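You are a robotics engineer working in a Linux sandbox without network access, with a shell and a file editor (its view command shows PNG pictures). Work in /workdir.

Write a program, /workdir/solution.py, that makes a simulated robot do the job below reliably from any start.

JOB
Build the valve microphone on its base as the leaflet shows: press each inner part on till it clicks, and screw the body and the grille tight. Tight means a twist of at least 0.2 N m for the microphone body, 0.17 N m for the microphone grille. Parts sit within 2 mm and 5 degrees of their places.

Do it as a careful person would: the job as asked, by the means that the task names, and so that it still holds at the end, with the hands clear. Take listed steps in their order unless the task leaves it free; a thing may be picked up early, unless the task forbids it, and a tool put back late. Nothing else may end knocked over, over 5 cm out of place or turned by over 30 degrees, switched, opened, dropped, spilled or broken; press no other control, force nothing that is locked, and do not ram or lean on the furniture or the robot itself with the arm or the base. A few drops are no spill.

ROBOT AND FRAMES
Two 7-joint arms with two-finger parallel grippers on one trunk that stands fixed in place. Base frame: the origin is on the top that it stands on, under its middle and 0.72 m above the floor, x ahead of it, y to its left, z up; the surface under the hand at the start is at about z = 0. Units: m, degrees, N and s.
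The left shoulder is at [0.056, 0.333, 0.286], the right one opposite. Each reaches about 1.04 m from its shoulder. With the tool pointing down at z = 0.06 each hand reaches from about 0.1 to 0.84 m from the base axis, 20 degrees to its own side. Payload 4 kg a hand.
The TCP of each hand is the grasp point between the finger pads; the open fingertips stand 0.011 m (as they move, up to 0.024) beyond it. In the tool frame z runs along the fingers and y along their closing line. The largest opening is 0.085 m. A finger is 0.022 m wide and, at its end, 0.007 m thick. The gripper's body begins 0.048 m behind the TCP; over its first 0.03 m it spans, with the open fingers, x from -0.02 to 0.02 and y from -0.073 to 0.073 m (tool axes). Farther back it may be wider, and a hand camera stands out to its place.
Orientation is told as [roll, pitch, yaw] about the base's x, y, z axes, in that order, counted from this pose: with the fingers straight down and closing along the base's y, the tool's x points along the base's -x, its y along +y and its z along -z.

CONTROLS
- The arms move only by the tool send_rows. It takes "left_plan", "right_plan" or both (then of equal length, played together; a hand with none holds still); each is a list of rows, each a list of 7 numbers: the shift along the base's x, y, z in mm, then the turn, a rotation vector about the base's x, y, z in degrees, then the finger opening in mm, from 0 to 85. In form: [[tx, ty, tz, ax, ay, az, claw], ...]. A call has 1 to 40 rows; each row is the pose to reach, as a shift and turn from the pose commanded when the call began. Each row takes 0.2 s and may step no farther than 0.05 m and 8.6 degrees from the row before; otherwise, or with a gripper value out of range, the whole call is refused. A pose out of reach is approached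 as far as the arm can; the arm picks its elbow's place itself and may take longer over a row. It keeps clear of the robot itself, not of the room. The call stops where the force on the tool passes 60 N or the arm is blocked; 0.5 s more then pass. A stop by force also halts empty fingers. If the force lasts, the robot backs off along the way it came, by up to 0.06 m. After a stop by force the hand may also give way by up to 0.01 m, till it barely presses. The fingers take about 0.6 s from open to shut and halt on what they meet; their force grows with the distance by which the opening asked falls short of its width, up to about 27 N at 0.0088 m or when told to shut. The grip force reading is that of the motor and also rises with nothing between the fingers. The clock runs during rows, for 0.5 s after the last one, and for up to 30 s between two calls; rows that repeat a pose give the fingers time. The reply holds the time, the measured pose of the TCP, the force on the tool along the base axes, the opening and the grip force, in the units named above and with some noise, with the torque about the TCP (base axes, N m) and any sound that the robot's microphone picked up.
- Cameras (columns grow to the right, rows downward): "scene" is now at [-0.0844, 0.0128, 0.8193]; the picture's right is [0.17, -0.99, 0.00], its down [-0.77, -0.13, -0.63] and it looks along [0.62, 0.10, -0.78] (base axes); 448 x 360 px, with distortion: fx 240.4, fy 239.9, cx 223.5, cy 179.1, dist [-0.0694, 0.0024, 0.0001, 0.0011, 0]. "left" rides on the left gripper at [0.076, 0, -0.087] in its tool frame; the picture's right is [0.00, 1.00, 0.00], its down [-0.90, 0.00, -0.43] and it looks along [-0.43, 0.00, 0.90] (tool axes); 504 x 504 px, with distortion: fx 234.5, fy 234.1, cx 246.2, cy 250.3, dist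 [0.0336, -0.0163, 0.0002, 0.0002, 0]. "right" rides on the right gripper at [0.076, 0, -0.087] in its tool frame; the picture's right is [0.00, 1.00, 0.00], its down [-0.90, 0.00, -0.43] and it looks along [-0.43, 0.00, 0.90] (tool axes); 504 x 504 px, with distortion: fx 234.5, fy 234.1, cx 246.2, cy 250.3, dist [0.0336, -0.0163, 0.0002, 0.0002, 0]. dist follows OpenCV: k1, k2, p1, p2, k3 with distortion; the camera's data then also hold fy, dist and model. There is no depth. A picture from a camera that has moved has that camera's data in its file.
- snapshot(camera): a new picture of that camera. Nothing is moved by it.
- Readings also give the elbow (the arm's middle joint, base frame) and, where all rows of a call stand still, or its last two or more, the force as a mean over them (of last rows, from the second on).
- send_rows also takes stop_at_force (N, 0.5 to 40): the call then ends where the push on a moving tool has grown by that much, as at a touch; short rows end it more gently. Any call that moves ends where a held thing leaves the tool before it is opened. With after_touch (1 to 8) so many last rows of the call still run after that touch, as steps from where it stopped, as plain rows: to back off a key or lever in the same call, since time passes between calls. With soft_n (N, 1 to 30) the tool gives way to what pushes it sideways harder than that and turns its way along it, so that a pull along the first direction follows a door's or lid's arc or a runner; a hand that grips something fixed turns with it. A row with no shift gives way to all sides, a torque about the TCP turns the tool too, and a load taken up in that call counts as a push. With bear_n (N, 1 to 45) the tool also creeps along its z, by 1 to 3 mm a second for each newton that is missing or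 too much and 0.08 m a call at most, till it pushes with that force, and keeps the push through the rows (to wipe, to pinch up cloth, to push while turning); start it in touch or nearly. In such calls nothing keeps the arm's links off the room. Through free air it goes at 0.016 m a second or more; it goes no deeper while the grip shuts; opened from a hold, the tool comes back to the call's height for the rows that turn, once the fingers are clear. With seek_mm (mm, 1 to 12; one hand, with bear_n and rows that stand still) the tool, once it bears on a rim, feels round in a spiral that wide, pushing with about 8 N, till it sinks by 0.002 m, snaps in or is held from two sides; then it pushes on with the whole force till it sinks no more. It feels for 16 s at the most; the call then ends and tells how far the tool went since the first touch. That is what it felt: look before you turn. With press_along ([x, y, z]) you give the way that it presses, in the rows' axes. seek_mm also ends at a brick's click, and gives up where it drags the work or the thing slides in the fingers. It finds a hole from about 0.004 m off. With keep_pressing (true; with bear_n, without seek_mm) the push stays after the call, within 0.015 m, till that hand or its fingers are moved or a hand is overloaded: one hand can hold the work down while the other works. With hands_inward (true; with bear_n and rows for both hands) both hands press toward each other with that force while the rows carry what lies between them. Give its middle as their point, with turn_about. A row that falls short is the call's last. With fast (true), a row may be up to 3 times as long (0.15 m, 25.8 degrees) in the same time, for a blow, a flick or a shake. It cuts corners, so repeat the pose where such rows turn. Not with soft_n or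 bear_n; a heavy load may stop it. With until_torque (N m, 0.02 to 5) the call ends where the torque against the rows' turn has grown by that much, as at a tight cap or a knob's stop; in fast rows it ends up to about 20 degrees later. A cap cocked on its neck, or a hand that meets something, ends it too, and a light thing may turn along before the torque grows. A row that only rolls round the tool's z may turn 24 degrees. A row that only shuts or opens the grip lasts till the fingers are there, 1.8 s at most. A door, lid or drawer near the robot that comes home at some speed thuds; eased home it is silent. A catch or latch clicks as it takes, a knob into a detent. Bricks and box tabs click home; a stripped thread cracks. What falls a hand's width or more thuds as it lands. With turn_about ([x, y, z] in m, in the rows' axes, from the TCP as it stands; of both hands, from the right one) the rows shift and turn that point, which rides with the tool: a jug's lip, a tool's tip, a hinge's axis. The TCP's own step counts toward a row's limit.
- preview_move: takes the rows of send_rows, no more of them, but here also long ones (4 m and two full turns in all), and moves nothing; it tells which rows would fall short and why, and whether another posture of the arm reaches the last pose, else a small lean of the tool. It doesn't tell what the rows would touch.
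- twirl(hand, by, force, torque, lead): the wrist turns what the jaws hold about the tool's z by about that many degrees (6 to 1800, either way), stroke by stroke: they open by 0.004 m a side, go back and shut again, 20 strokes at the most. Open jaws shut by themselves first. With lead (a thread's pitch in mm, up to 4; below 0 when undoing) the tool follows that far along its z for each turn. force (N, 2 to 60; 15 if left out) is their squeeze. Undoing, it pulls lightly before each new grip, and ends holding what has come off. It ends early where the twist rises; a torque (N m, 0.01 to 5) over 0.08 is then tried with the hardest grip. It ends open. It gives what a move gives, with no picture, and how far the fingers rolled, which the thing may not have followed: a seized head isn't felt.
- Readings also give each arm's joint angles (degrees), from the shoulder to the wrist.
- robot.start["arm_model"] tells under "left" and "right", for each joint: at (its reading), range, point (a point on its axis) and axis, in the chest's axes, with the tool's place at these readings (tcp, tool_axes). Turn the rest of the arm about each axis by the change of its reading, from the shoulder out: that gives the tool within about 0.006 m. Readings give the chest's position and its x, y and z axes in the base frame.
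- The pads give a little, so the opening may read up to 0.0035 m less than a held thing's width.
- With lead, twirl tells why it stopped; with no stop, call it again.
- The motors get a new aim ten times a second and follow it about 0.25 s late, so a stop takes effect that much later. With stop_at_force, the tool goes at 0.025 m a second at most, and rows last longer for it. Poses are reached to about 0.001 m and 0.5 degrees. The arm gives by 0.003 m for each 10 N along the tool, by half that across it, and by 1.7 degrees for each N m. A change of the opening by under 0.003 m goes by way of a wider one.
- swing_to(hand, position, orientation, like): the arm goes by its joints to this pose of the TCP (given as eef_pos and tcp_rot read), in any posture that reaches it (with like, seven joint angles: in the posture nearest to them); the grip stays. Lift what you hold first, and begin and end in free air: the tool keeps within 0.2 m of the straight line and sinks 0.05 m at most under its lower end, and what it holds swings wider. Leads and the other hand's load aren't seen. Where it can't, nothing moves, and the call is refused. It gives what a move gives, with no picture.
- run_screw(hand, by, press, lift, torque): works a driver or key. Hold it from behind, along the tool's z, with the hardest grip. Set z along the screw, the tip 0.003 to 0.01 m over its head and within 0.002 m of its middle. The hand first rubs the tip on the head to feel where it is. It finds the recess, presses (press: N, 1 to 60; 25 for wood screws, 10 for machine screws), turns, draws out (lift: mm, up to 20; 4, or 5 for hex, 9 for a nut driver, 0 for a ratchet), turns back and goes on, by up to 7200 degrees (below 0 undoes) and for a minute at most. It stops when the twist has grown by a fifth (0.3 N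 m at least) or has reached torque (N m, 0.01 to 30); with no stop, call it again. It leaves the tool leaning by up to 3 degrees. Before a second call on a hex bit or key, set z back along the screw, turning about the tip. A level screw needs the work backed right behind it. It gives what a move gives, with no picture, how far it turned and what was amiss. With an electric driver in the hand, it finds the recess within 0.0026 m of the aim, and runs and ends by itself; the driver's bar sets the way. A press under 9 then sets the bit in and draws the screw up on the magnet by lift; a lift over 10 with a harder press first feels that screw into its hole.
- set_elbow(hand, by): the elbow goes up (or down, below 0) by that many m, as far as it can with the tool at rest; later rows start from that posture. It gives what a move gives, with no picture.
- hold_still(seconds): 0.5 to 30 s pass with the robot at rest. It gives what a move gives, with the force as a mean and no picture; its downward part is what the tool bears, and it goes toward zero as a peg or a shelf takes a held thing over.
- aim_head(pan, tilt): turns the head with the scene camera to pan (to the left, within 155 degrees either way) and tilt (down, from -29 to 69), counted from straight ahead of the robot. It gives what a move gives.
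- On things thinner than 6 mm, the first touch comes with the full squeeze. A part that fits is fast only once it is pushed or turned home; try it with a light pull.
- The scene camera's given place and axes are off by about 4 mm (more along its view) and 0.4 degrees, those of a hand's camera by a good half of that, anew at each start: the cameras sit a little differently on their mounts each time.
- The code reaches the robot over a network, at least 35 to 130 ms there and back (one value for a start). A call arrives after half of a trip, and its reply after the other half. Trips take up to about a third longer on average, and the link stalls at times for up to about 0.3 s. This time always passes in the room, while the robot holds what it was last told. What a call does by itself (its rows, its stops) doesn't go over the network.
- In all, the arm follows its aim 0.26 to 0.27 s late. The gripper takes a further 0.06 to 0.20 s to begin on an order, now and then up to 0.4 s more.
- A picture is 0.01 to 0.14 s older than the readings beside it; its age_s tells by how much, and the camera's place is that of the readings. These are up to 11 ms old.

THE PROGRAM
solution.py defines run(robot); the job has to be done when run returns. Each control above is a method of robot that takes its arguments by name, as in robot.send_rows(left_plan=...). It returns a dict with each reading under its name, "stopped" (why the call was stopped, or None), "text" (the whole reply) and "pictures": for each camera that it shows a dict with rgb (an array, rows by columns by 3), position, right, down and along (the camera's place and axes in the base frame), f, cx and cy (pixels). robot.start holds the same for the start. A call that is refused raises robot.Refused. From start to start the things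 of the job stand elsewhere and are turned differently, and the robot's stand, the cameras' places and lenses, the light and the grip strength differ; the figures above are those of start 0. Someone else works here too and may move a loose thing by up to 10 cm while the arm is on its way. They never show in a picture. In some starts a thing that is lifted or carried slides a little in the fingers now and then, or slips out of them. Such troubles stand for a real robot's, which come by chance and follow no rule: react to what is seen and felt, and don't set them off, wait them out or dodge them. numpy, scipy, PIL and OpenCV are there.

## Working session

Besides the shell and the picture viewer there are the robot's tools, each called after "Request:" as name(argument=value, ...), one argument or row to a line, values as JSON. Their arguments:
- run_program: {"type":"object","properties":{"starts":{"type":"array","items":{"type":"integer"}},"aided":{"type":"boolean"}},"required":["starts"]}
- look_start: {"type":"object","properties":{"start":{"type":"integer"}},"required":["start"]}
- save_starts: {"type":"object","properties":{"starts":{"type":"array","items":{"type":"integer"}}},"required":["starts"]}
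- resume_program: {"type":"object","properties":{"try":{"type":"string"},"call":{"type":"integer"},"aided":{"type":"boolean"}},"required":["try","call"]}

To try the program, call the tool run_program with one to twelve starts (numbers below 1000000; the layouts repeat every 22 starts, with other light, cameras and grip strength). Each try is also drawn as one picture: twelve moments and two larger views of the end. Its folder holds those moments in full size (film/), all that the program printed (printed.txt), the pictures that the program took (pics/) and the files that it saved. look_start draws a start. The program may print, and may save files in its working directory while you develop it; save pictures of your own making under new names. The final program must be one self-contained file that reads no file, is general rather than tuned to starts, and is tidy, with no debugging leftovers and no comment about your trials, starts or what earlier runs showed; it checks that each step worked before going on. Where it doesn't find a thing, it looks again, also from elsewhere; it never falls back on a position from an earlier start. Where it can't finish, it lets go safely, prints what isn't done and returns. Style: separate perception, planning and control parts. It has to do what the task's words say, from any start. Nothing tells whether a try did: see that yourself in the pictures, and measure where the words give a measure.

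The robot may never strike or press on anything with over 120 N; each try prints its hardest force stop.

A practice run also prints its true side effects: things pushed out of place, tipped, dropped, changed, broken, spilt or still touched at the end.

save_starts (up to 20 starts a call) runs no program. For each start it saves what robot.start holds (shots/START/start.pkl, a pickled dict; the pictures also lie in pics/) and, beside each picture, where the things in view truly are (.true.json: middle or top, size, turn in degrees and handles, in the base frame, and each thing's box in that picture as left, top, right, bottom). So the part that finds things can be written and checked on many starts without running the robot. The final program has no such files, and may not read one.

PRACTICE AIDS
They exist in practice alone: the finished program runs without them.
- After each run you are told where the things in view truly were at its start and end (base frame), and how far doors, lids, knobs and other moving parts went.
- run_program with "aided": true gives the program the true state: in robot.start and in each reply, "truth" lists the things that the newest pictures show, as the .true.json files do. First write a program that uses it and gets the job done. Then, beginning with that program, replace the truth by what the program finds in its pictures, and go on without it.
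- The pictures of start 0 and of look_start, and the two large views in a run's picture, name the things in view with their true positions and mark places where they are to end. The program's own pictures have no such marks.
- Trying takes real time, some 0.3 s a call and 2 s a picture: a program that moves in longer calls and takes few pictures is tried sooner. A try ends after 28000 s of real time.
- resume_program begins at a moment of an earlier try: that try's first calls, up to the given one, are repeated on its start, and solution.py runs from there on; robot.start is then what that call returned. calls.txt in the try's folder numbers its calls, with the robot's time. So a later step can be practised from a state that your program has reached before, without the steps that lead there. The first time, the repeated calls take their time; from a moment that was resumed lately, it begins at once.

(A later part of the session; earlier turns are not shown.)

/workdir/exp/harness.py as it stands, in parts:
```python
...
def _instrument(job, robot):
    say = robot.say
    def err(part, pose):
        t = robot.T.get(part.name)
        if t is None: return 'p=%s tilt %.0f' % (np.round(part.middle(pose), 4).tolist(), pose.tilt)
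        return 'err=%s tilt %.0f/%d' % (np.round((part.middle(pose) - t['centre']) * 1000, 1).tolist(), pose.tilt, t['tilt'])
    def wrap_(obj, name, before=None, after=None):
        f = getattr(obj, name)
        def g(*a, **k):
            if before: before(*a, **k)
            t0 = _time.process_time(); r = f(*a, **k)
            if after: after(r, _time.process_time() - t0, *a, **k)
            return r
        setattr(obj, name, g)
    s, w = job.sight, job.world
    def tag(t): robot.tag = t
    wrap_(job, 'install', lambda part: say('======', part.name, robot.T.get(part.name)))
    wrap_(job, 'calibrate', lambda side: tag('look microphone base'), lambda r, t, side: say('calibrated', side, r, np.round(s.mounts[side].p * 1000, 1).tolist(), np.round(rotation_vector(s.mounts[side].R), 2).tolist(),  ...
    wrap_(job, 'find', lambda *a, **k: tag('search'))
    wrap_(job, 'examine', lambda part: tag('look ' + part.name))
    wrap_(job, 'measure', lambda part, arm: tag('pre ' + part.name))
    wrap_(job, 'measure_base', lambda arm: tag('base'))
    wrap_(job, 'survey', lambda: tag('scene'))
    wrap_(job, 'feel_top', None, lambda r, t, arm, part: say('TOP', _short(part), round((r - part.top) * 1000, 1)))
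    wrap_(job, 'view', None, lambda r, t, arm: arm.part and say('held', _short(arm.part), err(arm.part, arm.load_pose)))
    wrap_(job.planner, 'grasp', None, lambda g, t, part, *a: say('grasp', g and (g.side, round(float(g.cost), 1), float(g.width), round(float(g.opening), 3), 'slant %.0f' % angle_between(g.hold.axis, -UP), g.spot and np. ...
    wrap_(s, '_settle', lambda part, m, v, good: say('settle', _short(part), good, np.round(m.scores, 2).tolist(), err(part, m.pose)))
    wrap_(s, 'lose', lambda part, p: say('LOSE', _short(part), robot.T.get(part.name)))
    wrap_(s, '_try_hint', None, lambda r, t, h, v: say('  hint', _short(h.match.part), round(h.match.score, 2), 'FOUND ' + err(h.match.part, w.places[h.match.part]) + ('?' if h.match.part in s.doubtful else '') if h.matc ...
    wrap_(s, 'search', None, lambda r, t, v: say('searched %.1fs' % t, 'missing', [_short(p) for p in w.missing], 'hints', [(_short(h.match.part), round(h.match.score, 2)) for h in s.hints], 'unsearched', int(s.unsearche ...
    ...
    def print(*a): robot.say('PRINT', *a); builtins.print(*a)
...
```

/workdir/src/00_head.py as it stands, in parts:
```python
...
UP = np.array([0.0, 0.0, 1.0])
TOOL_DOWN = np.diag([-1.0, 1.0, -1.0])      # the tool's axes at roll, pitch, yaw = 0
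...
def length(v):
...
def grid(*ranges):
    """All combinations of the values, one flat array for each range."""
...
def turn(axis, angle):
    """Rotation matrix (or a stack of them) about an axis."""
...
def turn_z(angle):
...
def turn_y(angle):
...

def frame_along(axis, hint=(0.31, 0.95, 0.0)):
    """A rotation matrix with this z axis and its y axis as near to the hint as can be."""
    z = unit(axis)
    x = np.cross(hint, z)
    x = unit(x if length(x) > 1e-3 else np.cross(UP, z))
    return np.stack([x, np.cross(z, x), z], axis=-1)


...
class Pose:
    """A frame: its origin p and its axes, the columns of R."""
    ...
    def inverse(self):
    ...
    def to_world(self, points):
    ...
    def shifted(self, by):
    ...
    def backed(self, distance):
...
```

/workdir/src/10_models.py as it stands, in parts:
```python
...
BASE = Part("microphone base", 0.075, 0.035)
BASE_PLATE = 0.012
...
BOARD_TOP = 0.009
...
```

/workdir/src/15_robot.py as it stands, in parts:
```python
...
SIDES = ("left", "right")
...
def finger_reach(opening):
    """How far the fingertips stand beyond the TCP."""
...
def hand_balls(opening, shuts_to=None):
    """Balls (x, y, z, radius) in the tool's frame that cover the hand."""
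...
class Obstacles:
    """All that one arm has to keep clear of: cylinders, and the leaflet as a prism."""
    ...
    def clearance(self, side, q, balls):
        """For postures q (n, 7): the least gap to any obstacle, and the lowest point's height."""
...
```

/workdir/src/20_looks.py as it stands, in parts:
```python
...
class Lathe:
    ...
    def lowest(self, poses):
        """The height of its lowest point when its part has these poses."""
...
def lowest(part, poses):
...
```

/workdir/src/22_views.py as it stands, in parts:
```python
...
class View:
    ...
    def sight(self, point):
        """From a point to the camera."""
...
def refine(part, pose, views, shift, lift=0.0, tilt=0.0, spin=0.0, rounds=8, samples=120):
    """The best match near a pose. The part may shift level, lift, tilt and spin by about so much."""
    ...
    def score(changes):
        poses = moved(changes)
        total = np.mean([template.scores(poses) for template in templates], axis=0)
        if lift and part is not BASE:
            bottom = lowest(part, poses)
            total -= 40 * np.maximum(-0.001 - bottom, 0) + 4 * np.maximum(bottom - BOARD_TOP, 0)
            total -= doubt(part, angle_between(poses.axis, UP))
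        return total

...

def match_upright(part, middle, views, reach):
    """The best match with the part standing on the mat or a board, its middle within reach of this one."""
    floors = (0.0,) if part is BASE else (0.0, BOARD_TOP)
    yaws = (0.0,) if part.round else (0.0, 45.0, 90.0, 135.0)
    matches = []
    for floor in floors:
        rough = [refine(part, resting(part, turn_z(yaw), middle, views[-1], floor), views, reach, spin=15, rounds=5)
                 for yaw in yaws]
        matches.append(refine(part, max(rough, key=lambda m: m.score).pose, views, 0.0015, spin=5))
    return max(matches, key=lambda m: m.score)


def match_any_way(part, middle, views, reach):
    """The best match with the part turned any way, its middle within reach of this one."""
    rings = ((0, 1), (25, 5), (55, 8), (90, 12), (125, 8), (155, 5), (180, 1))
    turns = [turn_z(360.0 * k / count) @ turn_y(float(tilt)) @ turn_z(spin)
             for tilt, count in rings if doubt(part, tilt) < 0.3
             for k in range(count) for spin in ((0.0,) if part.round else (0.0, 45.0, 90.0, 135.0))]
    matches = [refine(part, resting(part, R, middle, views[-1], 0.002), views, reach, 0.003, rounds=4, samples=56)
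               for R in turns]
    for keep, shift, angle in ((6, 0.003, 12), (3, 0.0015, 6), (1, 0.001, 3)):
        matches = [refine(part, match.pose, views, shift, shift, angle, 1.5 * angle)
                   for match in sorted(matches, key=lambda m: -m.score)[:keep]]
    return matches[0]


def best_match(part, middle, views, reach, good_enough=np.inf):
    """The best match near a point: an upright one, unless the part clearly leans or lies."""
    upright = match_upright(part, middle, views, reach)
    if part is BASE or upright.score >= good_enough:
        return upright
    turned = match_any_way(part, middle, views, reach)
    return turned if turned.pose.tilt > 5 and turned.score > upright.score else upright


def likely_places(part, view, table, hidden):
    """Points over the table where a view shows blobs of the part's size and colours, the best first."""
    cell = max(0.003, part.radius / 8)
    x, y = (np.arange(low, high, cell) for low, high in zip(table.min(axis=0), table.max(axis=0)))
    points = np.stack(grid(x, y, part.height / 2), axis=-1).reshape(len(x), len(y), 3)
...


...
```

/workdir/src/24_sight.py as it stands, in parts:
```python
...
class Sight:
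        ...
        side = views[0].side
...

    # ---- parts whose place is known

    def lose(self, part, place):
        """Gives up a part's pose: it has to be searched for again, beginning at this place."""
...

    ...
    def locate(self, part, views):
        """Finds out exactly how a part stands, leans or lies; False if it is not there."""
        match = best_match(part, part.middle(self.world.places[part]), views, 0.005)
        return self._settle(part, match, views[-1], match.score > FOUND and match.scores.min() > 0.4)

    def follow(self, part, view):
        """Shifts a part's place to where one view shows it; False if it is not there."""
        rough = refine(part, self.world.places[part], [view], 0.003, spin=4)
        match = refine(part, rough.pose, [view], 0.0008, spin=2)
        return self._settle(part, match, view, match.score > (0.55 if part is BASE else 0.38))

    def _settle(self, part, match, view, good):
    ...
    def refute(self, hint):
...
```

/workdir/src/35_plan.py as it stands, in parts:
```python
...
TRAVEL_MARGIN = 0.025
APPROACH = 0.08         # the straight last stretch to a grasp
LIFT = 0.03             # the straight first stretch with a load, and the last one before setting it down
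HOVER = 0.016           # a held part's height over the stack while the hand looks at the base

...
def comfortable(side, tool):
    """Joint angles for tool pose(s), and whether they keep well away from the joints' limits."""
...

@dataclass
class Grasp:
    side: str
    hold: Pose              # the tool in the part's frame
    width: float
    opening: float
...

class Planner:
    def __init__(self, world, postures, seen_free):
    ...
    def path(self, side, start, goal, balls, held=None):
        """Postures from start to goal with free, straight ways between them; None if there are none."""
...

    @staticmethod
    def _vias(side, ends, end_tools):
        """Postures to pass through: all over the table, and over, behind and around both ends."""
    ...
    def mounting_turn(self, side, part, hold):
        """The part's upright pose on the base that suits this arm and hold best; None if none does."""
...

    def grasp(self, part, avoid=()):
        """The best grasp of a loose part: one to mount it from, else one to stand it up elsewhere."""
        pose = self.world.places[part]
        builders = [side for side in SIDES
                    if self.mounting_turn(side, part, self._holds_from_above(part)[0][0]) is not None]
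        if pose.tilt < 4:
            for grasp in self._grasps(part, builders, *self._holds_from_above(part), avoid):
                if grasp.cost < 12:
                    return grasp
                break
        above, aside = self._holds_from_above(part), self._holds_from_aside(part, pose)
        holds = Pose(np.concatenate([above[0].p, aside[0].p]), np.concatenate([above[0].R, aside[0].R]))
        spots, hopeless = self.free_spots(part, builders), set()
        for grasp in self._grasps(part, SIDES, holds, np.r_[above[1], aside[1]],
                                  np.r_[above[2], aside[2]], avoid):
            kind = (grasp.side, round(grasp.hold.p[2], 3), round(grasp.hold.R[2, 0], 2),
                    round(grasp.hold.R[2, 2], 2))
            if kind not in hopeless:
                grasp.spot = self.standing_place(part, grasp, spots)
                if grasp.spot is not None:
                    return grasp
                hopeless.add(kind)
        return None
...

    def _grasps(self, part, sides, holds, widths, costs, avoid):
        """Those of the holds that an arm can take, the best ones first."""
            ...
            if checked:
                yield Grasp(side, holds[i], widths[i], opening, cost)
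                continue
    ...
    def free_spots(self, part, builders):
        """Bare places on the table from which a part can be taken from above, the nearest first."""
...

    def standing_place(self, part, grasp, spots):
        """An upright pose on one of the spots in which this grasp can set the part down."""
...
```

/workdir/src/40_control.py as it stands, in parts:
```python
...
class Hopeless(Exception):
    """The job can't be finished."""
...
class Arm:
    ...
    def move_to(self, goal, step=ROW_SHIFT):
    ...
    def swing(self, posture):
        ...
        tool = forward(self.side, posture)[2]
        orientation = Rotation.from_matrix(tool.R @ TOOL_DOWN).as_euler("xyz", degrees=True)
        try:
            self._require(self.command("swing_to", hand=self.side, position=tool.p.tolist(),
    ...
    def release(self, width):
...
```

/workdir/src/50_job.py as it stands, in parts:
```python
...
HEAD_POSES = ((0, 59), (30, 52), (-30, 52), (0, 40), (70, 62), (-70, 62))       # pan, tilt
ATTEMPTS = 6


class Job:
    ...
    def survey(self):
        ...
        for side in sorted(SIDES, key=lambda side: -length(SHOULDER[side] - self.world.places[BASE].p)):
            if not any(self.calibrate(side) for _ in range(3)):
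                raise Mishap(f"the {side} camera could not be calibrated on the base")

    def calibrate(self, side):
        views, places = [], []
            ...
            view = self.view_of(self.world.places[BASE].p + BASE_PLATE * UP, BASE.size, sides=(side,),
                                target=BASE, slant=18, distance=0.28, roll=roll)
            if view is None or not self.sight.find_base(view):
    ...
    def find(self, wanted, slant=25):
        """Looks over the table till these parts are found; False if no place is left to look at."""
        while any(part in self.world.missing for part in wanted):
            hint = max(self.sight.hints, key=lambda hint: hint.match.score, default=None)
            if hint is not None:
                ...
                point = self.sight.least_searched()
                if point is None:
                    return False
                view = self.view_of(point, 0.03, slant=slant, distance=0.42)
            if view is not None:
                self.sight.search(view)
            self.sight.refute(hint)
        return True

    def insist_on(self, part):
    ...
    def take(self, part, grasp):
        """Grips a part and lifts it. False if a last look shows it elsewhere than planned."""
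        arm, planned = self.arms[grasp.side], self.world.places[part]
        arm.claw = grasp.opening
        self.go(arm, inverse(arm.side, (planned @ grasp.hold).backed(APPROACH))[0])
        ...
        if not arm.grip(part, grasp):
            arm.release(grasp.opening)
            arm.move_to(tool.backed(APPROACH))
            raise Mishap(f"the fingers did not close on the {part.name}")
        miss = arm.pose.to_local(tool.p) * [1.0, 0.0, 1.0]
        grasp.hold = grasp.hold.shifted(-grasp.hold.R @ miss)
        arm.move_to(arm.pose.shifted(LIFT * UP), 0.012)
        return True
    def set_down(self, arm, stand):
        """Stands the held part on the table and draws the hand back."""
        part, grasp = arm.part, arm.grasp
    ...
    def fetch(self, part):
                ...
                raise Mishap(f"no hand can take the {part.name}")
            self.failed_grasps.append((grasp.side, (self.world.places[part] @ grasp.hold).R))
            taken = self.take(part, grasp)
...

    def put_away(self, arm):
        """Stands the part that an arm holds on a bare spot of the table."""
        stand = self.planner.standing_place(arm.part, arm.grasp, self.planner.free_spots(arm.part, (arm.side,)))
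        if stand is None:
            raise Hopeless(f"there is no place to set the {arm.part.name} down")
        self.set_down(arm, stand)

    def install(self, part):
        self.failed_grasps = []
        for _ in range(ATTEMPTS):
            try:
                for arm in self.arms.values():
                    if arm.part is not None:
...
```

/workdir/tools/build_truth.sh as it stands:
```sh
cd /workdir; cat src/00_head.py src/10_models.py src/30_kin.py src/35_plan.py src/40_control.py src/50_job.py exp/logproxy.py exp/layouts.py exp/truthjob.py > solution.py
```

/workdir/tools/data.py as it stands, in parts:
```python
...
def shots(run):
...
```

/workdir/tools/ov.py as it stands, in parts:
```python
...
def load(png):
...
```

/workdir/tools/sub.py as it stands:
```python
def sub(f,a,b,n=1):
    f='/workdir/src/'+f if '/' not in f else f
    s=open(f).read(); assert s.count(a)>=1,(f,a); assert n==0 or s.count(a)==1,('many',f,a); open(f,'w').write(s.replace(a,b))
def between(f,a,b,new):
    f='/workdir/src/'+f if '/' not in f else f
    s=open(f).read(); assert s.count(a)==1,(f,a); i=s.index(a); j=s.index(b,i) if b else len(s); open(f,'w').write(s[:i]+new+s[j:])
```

```bash
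cd /workdir; python3 tools/events.py 'runs/017_start105' 'runs/017_start108' 'runs/017_start114' | cut -c1-260; cat tools/lg.sh
```

```text
===== runs/017_start105
  49 transformer 49 t=178.0 swing_to l   o=0.0204 q=[6,58,-1,34,-26,74,86] ['heard: thud','stopped (left hand): the held thing left the tool']
  49 # PRINT Trying again: the output transformer slipped out of the fingers.
  49 # LOSE transformer {'centre': [0.916, 0.182, 0.026], 'yaw': -14.0, 'tilt': 0, 
  71 # held transformer err=[0.2, 0.4, 0.7] tilt 0/2
  242 # held body err=[1.2, -0.4, 3.3] tilt 0/1
  392 # PRINT The microphone is built.
  392 # cpu 120.3
  tops 0.0 0.4 0.0 0.2 0.2 0.3 -0.5 -0.0
===== runs/017_start108
  14 #   hint transformer 0.99 FOUND err=[-4.3, -0.7, 5.5] tilt 0/20
  59 transformer 59 t=195.3 swing_to l   o=0.0208 q=[15,42,0,72,0,36,-8] ['stopped (left hand): the held thing left the tool']
  59 # PRINT Trying again: the output transformer slipped out of the fingers.
  59 # LOSE transformer {'centre': [0.642, 0.124, 0.02], 'yaw': -13.0, 'tilt': 20, 
  163 # settle valve True [0.67] err=[-1.6, 1.9, -0.5] tilt 0/0
  249 # settle body True [1.0] err=[-0.8, -1.9, 0.1] tilt 90/90
  353 # held capsule err=[-1.6, 0.4, 4.0] tilt 0/1
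  405 # PRINT The microphone is built.
  405 # cpu 125.0
  tops 0.2 0.4 -0.2 0.1 0.2 0.2 -0.7 -0.2
===== runs/017_start114
  164 # held valve err=[0.5, -0.7, 2.2] tilt 0/1
  220 body 220 t=484.4 swing_to l   o=0.0424 q=[37,39,-2,64,1,75,7] ['stopped (left hand): the held thing left the tool']
  220 # PRINT Trying again: the microphone body slipped out of the fingers.
  220 # LOSE body {'centre': [0.684, 0.264, 0.066], 'yaw': -41.0, 'tilt': 0, 
  271 # held body err=[0.8, -0.8, 4.2] tilt 0/2
  391 # PRINT The microphone is built.
  391 # cpu 134.7
  tops 0.0 0.3 -0.1 0.0 0.1 0.2 -0.6 -0.2
#!/bin/bash
# lg.sh run from to
awk -v a=$2 -v b=$3 '{ if ($1 ~ /^[0-9]+$/) n=$1; if (n>=a && n<=b) print }' runs/$1/log.txt | sed -E 's/ M=\[[^]]*\]//; s/.name.: .[a-z ]*., //; s/.size.: \[[^]]*\], //' | cut -c1-${4:-220}
```

```bash
cd /workdir; tools/lg.sh 017_start105 44 56 200; echo; tools/lg.sh 017_start108 54 66 200; echo; tools/lg.sh 017_start114 215 226 200
```

```text
44 snapshot left pre output transformer
# settle transformer True [1.34] err=[0.0, 0.3, -0.5] tilt 0/0
45 t=168.0  l 8x[12.9,-3.6,-20.6,0.0,0.0,0.0,54.0] {'stop_at_force': 3.0} p=[0.9044,0.186,0.0553] r=[0.0,29.9,165.3] F=[0.3,0.4,0.6] o=0.0545 q=[8,72,0,34,-4,44,8] 
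46 t=169.8  l 6x[7.2,-2.5,-14.9,0.0,0.0,0.0,54.0] {'stop_at_force': 3.0} p=[0.9107,0.1826,0.04] r=[0.0,29.9,165.3] F=[-0.3,0.1,0.3] o=0.0545 q=[9,75,0,30,-4,45,8] 
47 t=171.5  l 3x[0.0,0.0,0.0,0.0,0.0,0.0,20.0]  p=[0.9115,0.1829,0.0416] r=[0.0,29.9,165.3] F=[1.5,1.1,0.2] o=0.0302 q=[9,75,0,30,-4,45,8] 
48 t=172.9  l 4x[0.0,0.0,30.0,0.0,0.0,0.0,20.0]  p=[0.9101,0.1826,0.0713] r=[0.0,29.9,165.3] F=[0.7,0.4,-1.4] o=0.0302 q=[9,73,0,30,-4,48,8] 
49 t=178.0 swing_to l   p=[0.7867,0.1151,0.2303] r=[-11.6,27.7,89.5] F=[0.2,0.3,0.3] o=0.0204 q=[6,58,-1,34,-26,74,86] ['heard: thud','stopped (left hand): the held thing left the tool']
# PRINT Trying again: the output transformer slipped out of the fingers.
# LOSE transformer {'centre': [0.916, 0.182, 0.026], 'yaw': -14.0, 'tilt': 0, 'foot_top_z': [0.009, 0.042]}
50 t=181.2 swing_to l   p=[0.6946,0.1438,0.2954] r=[-15.6,-12.9,34.0] F=[-1.0,-0.6,-0.1] o=0.0204 q=[15,35,-2,63,1,62,131] 
51 t=183.0  l 3x[0.0,0.0,0.0,0.0,0.0,0.0,85.0]  p=[0.6947,0.1438,0.2949] r=[-15.6,-12.9,34.1] F=[-0.9,0.4,0.6] o=0.0853 q=[15,35,-2,63,1,62,131] 
52 snapshot left search
# searched 0.1s missing ['transformer'] hints [('transformer', 1.13)] unsearched 379
53 t=190.4 swing_to l   p=[0.7395,0.1872,0.1772] r=[0.3,0.0,156.2] F=[0.4,0.3,0.1] o=0.0853 q=[12,65,1,21,-1,94,12] 
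54 snapshot left search
#   hint transformer 1.13 FOUND err=[0.2, -1.3, -0.5] tilt 0/0
# searched 0.3s missing [] hints [] unsearched 367
55 t=192.1 swing_to l   p=[0.7386,0.1871,0.1774] r=[0.2,0.1,156.2] F=[-0.3,-0.2,0.2] o=0.0853 q=[12,64,1,22,-1,94,12] 
56 snapshot left look output transformer

54 snapshot left pre output transformer
# settle transformer True [0.93] err=[-0.8, 0.6, 0.6] tilt 20/20
55 t=188.7  l 6x[6.9,-1.4,-17.9,0.0,0.0,0.0,54.0] {'stop_at_force': 3.0} p=[0.6305,0.1236,0.0517] r=[-9.3,17.2,152.1] F=[-0.5,-0.1,-0.3] o=0.0544 q=[25,46,2,92,16,25,-11] 
56 t=190.3  l 5x[3.9,0.7,-11.6,0.0,0.0,0.0,54.0] {'stop_at_force': 3.0} p=[0.634,0.1248,0.0394] r=[-9.3,17.2,152.1] F=[-0.4,-0.2,0.2] o=0.0544 q=[25,47,3,92,16,24,-11] 
57 t=191.9  l 3x[0.0,0.0,0.0,0.0,0.0,0.0,20.0]  p=[0.6339,0.1248,0.0395] r=[-9.3,17.2,152.1] F=[-0.2,0.1,0.2] o=0.0297 q=[25,47,3,92,16,24,-11] 
58 t=193.2  l 4x[0.0,0.0,30.0,0.0,0.0,0.0,20.0]  p=[0.6346,0.1237,0.0705] r=[-9.3,17.2,152.1] F=[-0.7,-0.4,-0.7] o=0.0297 q=[25,44,2,91,15,28,-10] 
59 t=195.3 swing_to l   p=[0.7555,0.1417,0.2017] r=[5.0,29.3,174.7] F=[0.0,-0.9,0.1] o=0.0208 q=[15,42,0,72,0,36,-8] ['stopped (left hand): the held thing left the tool']
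# PRINT Trying again: the output transformer slipped out of the fingers.
# LOSE transformer {'centre': [0.642, 0.124, 0.02], 'yaw': -13.0, 'tilt': 20, 'foot_top_z': [-0.001, 0.042]}
60 t=197.1 swing_to l   p=[0.5871,0.1964,0.2617] r=[0.1,20.3,166.0] F=[0.2,0.1,-0.5] o=0.0208 q=[14,21,0,93,0,46,0] 
61 t=198.8  l 3x[0.0,0.0,0.0,0.0,0.0,0.0,85.0]  p=[0.5876,0.1969,0.261] r=[0.1,20.2,166.0] F=[0.4,0.3,0.3] o=0.0851 q=[14,21,0,93,0,46,0] 
62 snapshot left search
# searched 0.2s missing ['transformer'] hints [('transformer', 1.13)] unsearched 368
63 t=202.9 swing_to l   p=[0.6352,-0.0208,0.177] r=[0.1,-0.1,161.2] F=[0.0,-0.3,0.0] o=0.0851 q=[31,59,-1,34,0,87,-13] 
64 snapshot left search
#   hint transformer 1.13 FOUND err=[-0.2, 0.6, -0.5] tilt 0/0
# searched 0.2s missing [] hints [] unsearched 352
65 t=210.2 swing_to l   p=[0.6412,0.1232,0.2648] r=[53.2,-33.8,-86.4] F=[-0.3,0.4,-0.1] o=0.0851 q=[16,23,-4,121,-5,-24,-124] 
66 t=211.9 swing_to l   p=[0.6409,0.1232,0.1848] r=[53.2,-33.8,-86.0] F=[0.5,-0.8,-0.2] o=0.0851 q=[20,34,0,125,-2,-40,-129] 

215 t=475.4  l 10x[-0.3,-0.7,-32.4,0.0,0.0,0.0,76.0] {'stop_at_force': 3.0} p=[0.6828,0.2651,0.1219] r=[0.3,0.2,150.1] F=[0.0,0.5,0.1] o=0.0764 q=[5,52,-2,59,1,69,23] 
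216 t=477.6  l 8x[0.6,0.1,-24.4,0.0,0.0,0.0,76.0] {'stop_at_force': 3.0} p=[0.6833,0.2645,0.097] r=[0.3,0.2,150.1] F=[-0.4,0.2,-0.1] o=0.0764 q=[5,54,-2,60,1,66,23] 
217 t=479.2  l 3x[0.0,0.0,0.0,0.0,0.0,0.0,42.0]  p=[0.6834,0.2646,0.0973] r=[0.2,0.2,150.1] F=[0.0,-0.1,0.9] o=0.0517 q=[5,54,-2,60,1,66,23] 
218 t=480.6  l 4x[0.0,0.0,30.0,0.0,0.0,0.0,42.0]  p=[0.6834,0.265,0.1274] r=[0.2,0.1,150.2] F=[0.1,1.2,-0.9] o=0.0517 q=[5,52,-2,58,1,70,23] 
219 t=482.8 swing_to l   p=[0.6831,-0.0306,0.3799] r=[-8.4,28.7,132.6] F=[0.1,-0.2,-1.7] o=0.0517 q=[30,37,-1,48,0,65,15] 
220 t=484.4 swing_to l   p=[0.5201,-0.0236,0.2316] r=[-0.3,1.9,135.0] F=[-0.5,-0.1,0.1] o=0.0424 q=[37,39,-2,64,1,75,7] ['stopped (left hand): the held thing left the tool']
# PRINT Trying again: the microphone body slipped out of the fingers.
# LOSE body {'centre': [0.684, 0.264, 0.066], 'yaw': -41.0, 'tilt': 0, 'foot_top_z': [0.009, 0.122]}
221 t=487.1 swing_to l   p=[0.5614,0.1962,0.274] r=[-0.1,-0.1,146.4] F=[1.0,0.1,-0.2] o=0.0424 q=[16,30,2,72,-1,78,19] 
222 t=489.4  l 3x[0.0,0.0,0.0,0.0,0.0,0.0,85.0]  p=[0.5614,0.1974,0.2746] r=[-0.1,-0.2,146.4] F=[-0.2,0.7,-0.1] o=0.0853 q=[16,30,2,72,-1,78,20] 
223 snapshot left search
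# searched 0.9s missing ['body'] hints [] unsearched 375
224 t=493.1 swing_to l   p=[0.5393,0.053,0.2747] r=[0.1,0.0,132.7] F=[-0.3,-0.1,-0.5] o=0.0853 q=[29,35,-1,63,0,82,17] 
225 snapshot left search
# searched 0.8s missing ['body'] hints [('body', 0.9)] unsearched 334
226 t=495.8 swing_to l   p=[0.497,-0.1243,0.1862] r=[0.2,0.0,104.7] F=[0.0,-0.2,0.3] o=0.0853 q=[46,50,0,51,0,79,29] 
```

```bash
cd /workdir; tools/lg.sh 017_start114 226 262 170 | grep -v swing_to; grep -h "======" runs/017_start114/log.txt | cut -c1-200; python3 - <<'E'
import pickle
for r,n,c in (('105','output transformer',54),('108','output transformer',64),('114','microphone body',227)):
    S=pickle.load(open(f'/workdir/runs/017_start{r}/shots.pkl','rb'))
    for s in S:
        if s['call']==c: print(r,s['all_truth'][n],s['all_truth']['microphone base']['centre'])
E
```

```text
227 snapshot left search
#   hint body 0.9 FOUND err=[0.4, -0.0, -0.2] tilt 89/90
# searched 1.6s missing [] hints [] unsearched 326
230 snapshot left look microphone body
232 snapshot left look microphone body
# settle body True [0.99, 0.98] err=[0.1, -0.0, 0.2] tilt 90/90
234 snapshot left look microphone body
# settle body True [0.98, 0.98, 0.99] err=[0.0, 0.1, 0.3] tilt 90/90
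# grasp ('left', 6.1, 0.052, 0.076, 'slant 90', [0.66, 0.45, 0.0]) 0.8s
236 t=525.9  l 3x[0.0,0.0,0.0,0.0,0.0,0.0,76.0]  p=[0.633,-0.0745,0.107] r=[0.0,0.6,161.3] F=[0.4,-0.4,-0.4] o=0.0758 q=[35,67,-2,30,2,83,-17] 
237 snapshot left pre microphone body
# settle body True [0.97] err=[-0.3, 0.7, 0.3] tilt 90/90
238 t=527.7  l 2x[0.4,0.9,-22.2,0.1,0.3,-0.1,76.0]  p=[0.6347,-0.0738,0.0848] r=[0.2,0.1,161.3] F=[0.0,0.0,-0.2] o=0.0758 q=[34,68,-2,30,2,81,-17] 
239 snapshot left pre microphone body
# settle body True [0.94] err=[-0.1, 0.7, 0.3] tilt 90/90
240 t=530.9  l 10x[-1.1,0.2,-32.9,0.0,0.0,0.0,76.0] {'stop_at_force': 3.0} p=[0.6329,-0.0731,0.0515] r=[0.2,0.1,161.3] F=[-0.2,0.2,-1.0] o=0.0758 q=[34,70,-2,34,2,77,-17]
241 t=533.1  l 8x[0.8,-0.6,-24.6,0.0,0.0,0.0,76.0] {'stop_at_force': 3.0} p=[0.6335,-0.0736,0.0266] r=[0.2,0.1,161.3] F=[0.2,-0.4,0.2] o=0.0758 q=[34,71,-2,35,2,74,-17] 
242 t=534.7  l 3x[0.0,0.0,0.0,0.0,0.0,0.0,42.0]  p=[0.6335,-0.0738,0.0269] r=[0.2,0.1,160.8] F=[-0.2,0.7,-0.2] o=0.0512 q=[34,71,-2,35,2,74,-16] 
243 t=536.1  l 4x[0.0,0.0,30.0,0.0,0.0,0.0,42.0]  p=[0.6339,-0.0737,0.0574] r=[0.2,0.1,160.8] F=[0.3,-0.2,-1.7] o=0.0512 q=[34,69,-2,33,2,78,-16] 
248 t=550.3  l 2x[-0.1,0.3,-15.8,0.3,-0.2,0.3,42.0]  p=[0.6592,0.451,0.0717] r=[-102.0,89.6,63.1] F=[0.2,-0.4,-1.5] o=0.0512 q=[-35,77,-1,112,50,-95,8] 
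249 t=553.4  l 16x[0.3,-0.9,-22.3,0.0,0.0,0.0,42.0] {'stop_at_force': 2.0} p=[0.6598,0.4499,0.0573] r=[-109.4,89.6,55.7] F=[0.4,0.7,0.4] o=0.0512 q=[-35,79,-1,110,50,-95,
250 t=554.5  l 7x[-0.3,0.2,-7.9,0.0,0.0,0.0,42.0] {'stop_at_force': 2.0} p=[0.6598,0.4499,0.0573] r=[-107.4,89.6,57.7] F=[1.5,-0.7,1.5] o=0.0512 q=[-35,79,-1,110,50,-95,8
251 t=555.9  l 3x[0.0,0.0,0.0,0.0,0.0,0.0,76.0]  p=[0.6598,0.4499,0.0572] r=[-107.8,89.6,57.3] F=[-0.1,0.1,-0.3] o=0.0768 q=[-35,79,-1,110,50,-95,8] 
252 t=557.5  l 5x[-77.3,20.6,-0.2,0.0,0.0,0.0,76.0]  p=[0.5821,0.4704,0.0572] r=[-107.1,89.6,58.1] F=[-1.5,0.6,0.2] o=0.0768 q=[-44,81,1,118,60,-101,16] 
256 t=572.9  l 3x[0.0,0.0,0.0,0.0,0.0,0.0,85.0]  p=[0.6251,0.4463,0.1613] r=[-15.5,-12.6,63.1] F=[-0.7,0.2,-1.0] o=0.0853 q=[-13,32,-2,96,2,33,129] 
257 snapshot left look microphone body
259 snapshot left look microphone body
# settle body True [1.09, 1.08] err=[0.2, -0.5, -0.5] tilt 0/0
# grasp ('left', 0.5, 0.052, 0.076, 'slant 0', None) 0.1s
261 t=587.4  l 3x[0.0,0.0,0.0,0.0,0.0,0.0,76.0]  p=[0.6613,0.4491,0.1681] r=[0.2,-0.1,-165.1] F=[-0.2,0.0,0.0] o=0.0764 q=[-12,48,-1,59,1,73,-4] 
262 snapshot left pre microphone body
# settle body True [1.0] err=[-1.0, 0.1, -0.5] tilt 0/0
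# ====== output transformer {'name': 'output transformer', 'centre': [0.276, -0.249, 0.02], 'size': [0.03, 0.03, 0.033], 'yaw': -29.0, 'tilt': 22, 'foot_top_z': [-0.002, 0.042]}
# ====== round circuit board {'name': 'round circuit board', 'centre': [0.12, -0.141, 0.014], 'size': [0.041, 0.041, 0.02], 'yaw': 47.0, 'tilt': 35, 'foot_top_z': [-0.008, 0.036]}
# ====== microphone valve {'name': 'microphone valve', 'centre': [0.331, -0.225, 0.027], 'size': [0.021, 0.021, 0.053], 'yaw': -24.0, 'tilt': 0, 'foot_top_z': [0.0, 0.053]}
# ====== valve damper {'name': 'valve damper', 'centre': [0.402, 0.086, 0.008], 'size': [0.029, 0.029, 0.015], 'yaw': -63.0, 'tilt': 0, 'foot_top_z': [0.0, 0.015]}
# ====== microphone body {'name': 'microphone body', 'centre': [0.684, 0.264, 0.066], 'size': [0.052, 0.052, 0.113], 'yaw': -41.0, 'tilt': 0, 'foot_top_z': [0.009, 0.122]}
# ====== capsule mount {'name': 'capsule mount', 'centre': [0.699, 0.182, 0.02], 'size': [0.041, 0.041, 0.021], 'yaw': -58.0, 'tilt': 0, 'foot_top_z': [0.009, 0.03]}
# ====== microphone capsule {'name': 'microphone capsule', 'centre': [0.461, 0.201, 0.024], 'size': [0.034, 0.014, 0.048], 'yaw': -28.0, 'tilt': 0, 'foot_top_z': [0.0, 0.048]}
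# ====== microphone grille {'name': 'microphone grille', 'centre': [0.538, 0.165, 0.037], 'size': [0.052, 0.052, 0.074], 'yaw': 148.0, 'tilt': 0, 'foot_top_z': [0.0, 0.075]}
105 {'name': 'output transformer', 'centre': [0.668, 0.062, 0.017], 'size': [0.03, 0.03, 0.033], 'yaw': -159.0, 'tilt': 0, 'foot_top_z': [0.0, 0.033]} [0.589, 0.246, 0.018]
108 {'name': 'output transformer', 'centre': [0.668, 0.122, 0.026], 'size': [0.03, 0.03, 0.033], 'yaw': -10.0, 'tilt': 0, 'foot_top_z': [0.009, 0.042]} [0.468, 0.063, 0.018]
114 {'name': 'microphone body', 'centre': [0.633, -0.074, 0.026], 'size': [0.052, 0.052, 0.113], 'yaw': -109.0, 'tilt': 90, 'foot_top_z': [-0.008, 0.06]} [0.509, -0.021, 0.018]
```

```bash
cd /workdir; ls runs | tr '\n' ' '; echo; grep -l "left the tool\|thud" runs/*/log.txt runs/*/printed.txt 2>/dev/null; for f in $(grep -l "left the tool\|thud" runs/*/log.txt); do echo $f; grep -B4 -m3 "left the tool\|thud" $f | sed -E 's/ M=\[[^]]*\]//; s/ q=\[[^]]*\]//' | cut -c1-200; done | head -60
```

```text
003_start13 004_start11 005_start11 006_start11 007_start11 008_start11 009_start19 009_start3 009_start8 010_start44 010_start45 010_start46 010_start47 010_start48 010_start49 010_start50 010_start51 010_start52 010_start53 010_start54 011_start66 011_start67 011_start68 011_start72 011_start76 011_start77 012_start66 012_start68 012_start69 012_start70 012_start71 012_start73 012_start75 012_start79 012_start82 012_start83 012_start84 012_start86 013_start89 013_start91 014_start92 015_start100 015_start103 015_start105 015_start106 015_start107 015_start108 015_start109 015_start110 015_start111 015_start114 015_start95 015_start97 016_start111 017_start100 017_start103 017_start105 017_start106 017_start107 017_start108 017_start109 017_start110 017_start111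 017_start114 017_start95 017_start97 
runs/017_start105/log.txt
runs/017_start108/log.txt
runs/017_start114/log.txt
runs/017_start105/log.txt
45 t=168.0  l 8x[12.9,-3.6,-20.6,0.0,0.0,0.0,54.0] {'stop_at_force': 3.0} p=[0.9044,0.186,0.0553] r=[0.0,29.9,165.3] F=[0.3,0.4,0.6] o=0.0545 
46 t=169.8  l 6x[7.2,-2.5,-14.9,0.0,0.0,0.0,54.0] {'stop_at_force': 3.0} p=[0.9107,0.1826,0.04] r=[0.0,29.9,165.3] F=[-0.3,0.1,0.3] o=0.0545 
47 t=171.5  l 3x[0.0,0.0,0.0,0.0,0.0,0.0,20.0]  p=[0.9115,0.1829,0.0416] r=[0.0,29.9,165.3] F=[1.5,1.1,0.2] o=0.0302 
48 t=172.9  l 4x[0.0,0.0,30.0,0.0,0.0,0.0,20.0]  p=[0.9101,0.1826,0.0713] r=[0.0,29.9,165.3] F=[0.7,0.4,-1.4] o=0.0302 
49 t=178.0 swing_to l   p=[0.7867,0.1151,0.2303] r=[-11.6,27.7,89.5] F=[0.2,0.3,0.3] o=0.0204 ['heard: thud','stopped (left hand): the held thing left the tool']
runs/017_start108/log.txt
55 t=188.7  l 6x[6.9,-1.4,-17.9,0.0,0.0,0.0,54.0] {'stop_at_force': 3.0} p=[0.6305,0.1236,0.0517] r=[-9.3,17.2,152.1] F=[-0.5,-0.1,-0.3] o=0.0544 
56 t=190.3  l 5x[3.9,0.7,-11.6,0.0,0.0,0.0,54.0] {'stop_at_force': 3.0} p=[0.634,0.1248,0.0394] r=[-9.3,17.2,152.1] F=[-0.4,-0.2,0.2] o=0.0544 
57 t=191.9  l 3x[0.0,0.0,0.0,0.0,0.0,0.0,20.0]  p=[0.6339,0.1248,0.0395] r=[-9.3,17.2,152.1] F=[-0.2,0.1,0.2] o=0.0297 
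58 t=193.2  l 4x[0.0,0.0,30.0,0.0,0.0,0.0,20.0]  p=[0.6346,0.1237,0.0705] r=[-9.3,17.2,152.1] F=[-0.7,-0.4,-0.7] o=0.0297 
59 t=195.3 swing_to l   p=[0.7555,0.1417,0.2017] r=[5.0,29.3,174.7] F=[0.0,-0.9,0.1] o=0.0208 ['stopped (left hand): the held thing left the tool']
runs/017_start114/log.txt
216 t=477.6  l 8x[0.6,0.1,-24.4,0.0,0.0,0.0,76.0] {'stop_at_force': 3.0} p=[0.6833,0.2645,0.097] r=[0.3,0.2,150.1] F=[-0.4,0.2,-0.1] o=0.0764 
217 t=479.2  l 3x[0.0,0.0,0.0,0.0,0.0,0.0,42.0]  p=[0.6834,0.2646,0.0973] r=[0.2,0.2,150.1] F=[0.0,-0.1,0.9] o=0.0517 
218 t=480.6  l 4x[0.0,0.0,30.0,0.0,0.0,0.0,42.0]  p=[0.6834,0.265,0.1274] r=[0.2,0.1,150.2] F=[0.1,1.2,-0.9] o=0.0517 
219 t=482.8 swing_to l   p=[0.6831,-0.0306,0.3799] r=[-8.4,28.7,132.6] F=[0.1,-0.2,-1.7] o=0.0517 
220 t=484.4 swing_to l   p=[0.5201,-0.0236,0.2316] r=[-0.3,1.9,135.0] F=[-0.5,-0.1,0.1] o=0.0424 ['stopped (left hand): the held thing left the tool']
```

```bash
cd /workdir; cp -r src dev/src_017; python3 - <<'E'
import sys; sys.path.insert(0,'tools')
from sub import *
# euler without the gimbal warning
sub('00_head.py','''def frame_along(''','''def roll_pitch_yaw(R):
    """The turns about x, y and z, in that order, that make up a rotation matrix."""
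    yaw = np.degrees(np.arctan2(R[1, 0], R[0, 0]))
    rest = turn_z(-yaw) @ R
    return np.r_[np.degrees(np.arctan2([-rest[1, 2], -rest[2, 0]], [rest[1, 1], rest[0, 0]])), yaw]


def frame_along(''')
sub('40_control.py','''        orientation = Rotation.from_matrix(tool.R @ TOOL_DOWN).as_euler("xyz", degrees=True)
''','''        orientation = roll_pitch_yaw(tool.R @ TOOL_DOWN)
''')
# follow
between('24_sight.py','''        rough = refine(part, self.world.places[part], [view], 0.003, spin=4)''','''        return self._settle(part, match, view, match.score > (0.55''','''        known = self.world.places[part]
        near, far = (refine(part, pose, [view], 0.0008, spin=2)
                     for pose in (known, refine(part, known, [view], 0.003, spin=4).pose))
        match = far if far.score > near.score + 0.1 else near
''')
# floors
sub('22_views.py','''def match_upright(part, middle, views, reach):
    """The best match with the part standing on the mat or a board, its middle within reach of this one."""
    floors = (0.0,) if part is BASE else (0.0, BOARD_TOP)
''','''def match_upright(part, middle, views, reach, floors=(0.0,)):
    """The best match with the part standing on one of the floors, its middle within reach of this one."""
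''')
sub('22_views.py','''def match_any_way(part, middle, views, reach):''','''def match_any_way(part, middle, views, reach, floor):''')
sub('22_views.py','''views[-1], 0.002), views, reach, 0.003''','''views[-1], floor + 0.002), views, reach, 0.003''')
sub('22_views.py','''np.maximum(bottom - BOARD_TOP, 0)''','''np.maximum(bottom - BASE_PLATE, 0)''')
between('22_views.py','def best_match(','def likely_places','')
sub('24_sight.py','''    # ---- parts whose place is known
''','''    def best_match(self, part, middle, views, reach, good_enough=np.inf):
        """The best match near a point: an upright one, unless the part clearly leans or lies."""
        on_base = length((middle - self.world.places[BASE].p)[:2]) < BASE.radius
        floors = (BASE_PLATE,) if on_base else (0.0, BOARD_TOP)
        upright = match_upright(part, middle, views, reach, floors)
        if upright.score >= good_enough:
            return upright
        turned = match_any_way(part, middle, views, reach, floors[0])
        return turned if turned.pose.tilt > 5 and turned.score > upright.score else upright

    # ---- parts whose place is known
''')
sub('24_sight.py','match = best_match(','match = self.best_match(',0)
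sub('35_plan.py','HOVER = 0.016 ','HOVER = 0.024 ')
E
grep -n "best_match" src/*.py; grep -n "BASE in self.world.missing\|places\[BASE\]" src/24_sight.py
```

```text
src/24_sight.py:88:    def best_match(self, part, middle, views, reach, good_enough=np.inf):
src/24_sight.py:127:        match = self.best_match(part, part.middle(self.world.places[part]), views, 0.005)
src/24_sight.py:189:            match = self.best_match(part, place, [view], 0.006 + part.height / 10, good_enough=0.75 if new else -np.inf)
src/24_sight.py:197:        match = self.best_match(part, hint.match.middle, [view, hint.view], 0.006, good_enough=SURE)
72:            self.world.places[BASE] = match.pose
82:        self.world.places[BASE] = standing(base)
90:        on_base = length((middle - self.world.places[BASE].p)[:2]) < BASE.radius
154:        if BASE in self.world.missing and not self.find_base(view):
175:        stack = Part("stack", 0.03, world.stack_top).hull(world.places[BASE])
216:        centre, spread = (self.world.places[BASE].p, 0.3) if self.last_seen is None else (self.last_seen, 0.08)
```

```bash
cd /workdir; python3 - <<'E'
import sys; sys.path.insert(0,'tools')
from sub import *
f='35_plan.py'
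between(f,'''@dataclass
class Grasp:''','class Planner:','''def laid_down(part, holds, tilt):
    """The part touching the table under its middle, tilted the way that makes the tool that holds it steeper."""
    R = turn(np.cross(holds.axis, -UP), tilt)
    bottom = -R[..., 2] * part.height / 2
    return Pose(bottom - lowest(part, Pose(bottom, R))[..., None] * UP, R)


@dataclass
class Grasp:
    side: str
    hold: Pose              # the tool in the part's frame
    width: float
    opening: float
    cost: float
    tilt: float = 0.0       # the least tilt at which the part can be set down from this grasp
    spot: Pose = None       # where to set it down, if it can't be mounted from this grasp


''')
between(f,'''    def grasp(self, part, avoid=()):''','''    @staticmethod
    def _holds_from_above''','''    def grasp(self, part, avoid=()):
        """The best grasp of a loose part: one to mount it from, else one to stand it up or tip it over."""
        pose, above = self.world.places[part], self._holds_from_above(part)
        builders = [side for side in SIDES if self.mounting_turn(side, part, above[0][0]) is not None]
        if pose.tilt < 4:
            grasp = next(self._grasps(part, builders, *above, avoid), None)
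            if grasp is not None and grasp.cost < 12:
                return grasp
        spots = self.free_spots(part, builders)
        for tilt in (0.0, 55.0, 90.0) if pose.tilt > 45 else (0.0,):
            hopeless = set()
            for grasp in self._grasps(part, SIDES, *self._holds_from_aside(part, pose, tilt), avoid):
                kind = (grasp.side, round(grasp.hold.p[2], 3), *np.round(grasp.hold.R[2], 2))
                if kind not in hopeless:
                    grasp.tilt = tilt
                    grasp.spot = next(self.standing_places(part, grasp, spots), None)
                    if grasp.spot is not None:
                        return grasp
                    hopeless.add(kind)
        return None

''')
between(f,'''    @staticmethod
    def _holds_from_aside''','''    def _grasps(''','''    @classmethod
    def _holds_from_aside(cls, part, pose, tilt):
        """Holds from which the part can be set down at this tilt, their widths and their costs.

        Each one puts a point of the pads (across, depth) on the part's axis at some height.
        """
        up = pose.R[2]
        level = np.degrees(np.arctan2(up[1], up[0])) if part.round else 0.0
        holds, widths, costs = cls._holds_from_above(part)
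        found = [(holds.p, holds.R, widths, costs)] if pose.tilt < 90 and not tilt else []
        for section in part.sections:
            span = section.high - section.low
            heights = section.low + span * np.array([0.35, 0.5, 0.65, 0.85] if span > 0.005 else [0.5])
            sign, lean, height, across, depth = grid((1, -1), (0, 15, 30, 45, 60, 70, 90), heights,
                                                     (-0.006, 0.0, 0.006), (0.0045, 0.008, 0.013, 0.02))
            R, reach = turn_y(sign * (lean + tilt)) @ TOOL_DOWN, finger_reach(section.width)
            holds = Pose(height[:, None] * UP - (reach - depth)[:, None] * R[..., 2] - across[:, None] * R[..., 0], R)
            line = np.linspace(section.low, section.high, 40)
            x, _, z = np.moveaxis(holds.inverse().to_world(line[:, None] * UP), -1, 0)
            on_pad = (np.abs(x) < 0.0095) & (z < reach - 0.0015) & (z > reach - 0.035)
            contact = span * on_pad.mean(axis=1)
            middle = (on_pad @ line) / np.maximum(on_pad.sum(axis=1), 1)
            pad = np.stack(grid((-0.011, 0.011), 0.0, (reach, reach - 0.035)), axis=-1)
            clear = (laid_down(part, holds, tilt) @ holds).to_world(pad)[..., 2].min(axis=1)
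            cost = (1.0 + (lean / 45) ** 2 + 2.5 * np.maximum(1 - contact / 0.018, 0) + 40 * np.abs(across)
                    + 30 * np.abs(middle - part.height / 2) + 300 * np.maximum(0.004 - clear, 0))
            good = ((contact >= min(0.004, 0.9 * span)) & (clear >= 0.002) & (lean + tilt < 165)
                    & (holds.to_world(pad)[..., 2].min(axis=1) >= section.floor))
            yaw, index = grid(level + np.array(section.yaws), np.flatnonzero(good))
            index = index.astype(int)
            holds = Pose(np.zeros(3), turn_z(yaw)) @ holds[index]
            clear = (pose @ holds).to_world(pad)[..., 2].min(axis=1)
            cost = cost[index] + 12 * np.abs(holds.R[..., 1] @ up) + 300 * np.maximum(0.004 - clear, 0)
            keep = clear > 0.002
            found.append((holds.p[keep], holds.R[keep], np.full(keep.sum(), section.width), cost[keep]))
        p, R, widths, costs = (np.concatenate(column) for column in zip(*found))
        return Pose(p, R), widths, costs

''')
between(f,'''    def standing_place(''',None,'''    def standing_places(self, part, grasp, spots):
        """Poses on the spots in which this grasp can set the part down."""
        obstacles = Obstacles(self.world, grasp.side, without=(part,))
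        balls = hand_balls(grasp.opening, grasp.width)
        turned = Pose(np.zeros(3), turn_z(np.arange(0.0, 360.0, 15.0))) @ laid_down(part, grasp.hold, grasp.tilt)
        for spot in spots[:150:2]:
            stands = turned.shifted(spot)
            tools = stands @ grasp.hold
            stations = [tools, tools.backed(0.03), tools.backed(APPROACH), tools.shifted(LIFT * UP)]
            q, ok = (np.stack(a, axis=1) for a in zip(*(comfortable(grasp.side, s) for s in stations)))
            strain = (q[:, 0, 6] / 110) ** 2 + (q[:, 0, 4] / 40) ** 2
            for i in sorted(np.flatnonzero(ok.all(axis=1) & (strain < 1.8)), key=strain.__getitem__)[:5]:
                gap, low = obstacles.clearance(grasp.side, q[i], balls)
                if low.min() < 0.0015:
                    return
                if gap.min() > TRAVEL_MARGIN:
                    yield stands[i]
                    break
''')
f='50_job.py'
sub(f,'''        arm.release(grasp.opening)
        self.world.places[part] = stand
        arm.move_to(arm.pose.backed(APPROACH), 0.02)
''','''        arm.release(grasp.opening)
        self.world.places[part] = stand
        arm.move_to(arm.pose.backed(APPROACH), 0.02)
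        if stand.tilt > 4:
            self.sight.lose(part, stand.p)
''')
sub(f,'"""Stands the held part on the table and draws the hand back."""','"""Sets the held part on the table and draws the hand back. If it is tilted, it may topple."""')
between(f,'    def put_away(','    def install(','''    def put_away(self, arm):
        """Sets the part that an arm holds on a bare spot of the table, or else back where it was."""
        spots = self.planner.free_spots(arm.part, (arm.side,))
        stands = itertools.islice(self.planner.standing_places(arm.part, arm.grasp, spots), 0, 12, 3)
        for stand in (*stands, arm.grasp.origin):
            try:
                return self.set_down(arm, stand)
            except NoWay:
                continue
        raise Hopeless(f"there is no place to set the {arm.part.name} down")

''')
sub('35_plan.py','''    side: str
    hold: Pose              # the tool in the part's frame''','''    side: str
    origin: Pose            # where the part is taken from
    hold: Pose              # the tool in the part's frame''')
sub('35_plan.py','yield Grasp(side, holds[i],','yield Grasp(side, self.world.places[part], holds[i],')
sub(f,'''        while any(part in self.world.missing for part in wanted):
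            hint =''','''        for _ in range(SEARCH_VIEWS):
            if not any(part in self.world.missing for part in wanted):
                break
            hint =''')
sub(f,'''                if point is None:
                    return False
''','''                if point is None:
                    break
''')
sub(f,'''            self.sight.refute(hint)
        return True
''','''            self.sight.refute(hint)
        return not any(part in self.world.missing for part in wanted)
''')
sub(f,'ATTEMPTS = 6\n','ATTEMPTS = 6\nSEARCH_VIEWS = 40\n')
sub(f,'any(self.calibrate(side) for _ in range(3))','any(self.calibrate(side, slant) for slant in (18, 30, 8))')
sub(f,'def calibrate(self, side):','def calibrate(self, side, slant):')
sub(f,'target=BASE, slant=18,','target=BASE, slant=slant,')
sub(f,'''        arm, planned = self.arms[grasp.side], self.world.places[part]
''','''        arm, planned = self.arms[grasp.side], grasp.origin
''')
sub(f,'(self.world.places[part] @ grasp.hold).R))','(grasp.origin @ grasp.hold).R))')
sub('/workdir/exp/harness.py',"lambda side: tag('look microphone base'), lambda r, t, side:","lambda side, slant: tag('look microphone base'), lambda r, t, side, slant:")
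sub('/workdir/exp/harness.py',"g.spot and np.round(g.spot.p, 2).tolist())","g.spot and np.round(g.spot.p, 2).tolist(), g.tilt)")
E
ls dev/*.py; grep -l "grasp(" dev/*.py
```

```text
dev/ba.py
dev/collect.py
dev/core.py
dev/drift.py
dev/gmm.py
dev/lib.py
dev/lib_old.py
dev/old_shapes.py
dev/palette.py
dev/smoke.py
dev/t1.py
dev/t10.py
dev/t10b.py
dev/t10c.py
dev/t11.py
dev/t11b.py
dev/t12.py
dev/t13.py
dev/t14.py
dev/t14b.py
dev/t14c.py
dev/t15.py
dev/t16.py
dev/t17.py
dev/t18.py
dev/t19.py
dev/t2.py
dev/t20.py
dev/t3.py
dev/t4.py
dev/t5.py
dev/t6.py
dev/t7.py
dev/t8.py
dev/t9.py
```

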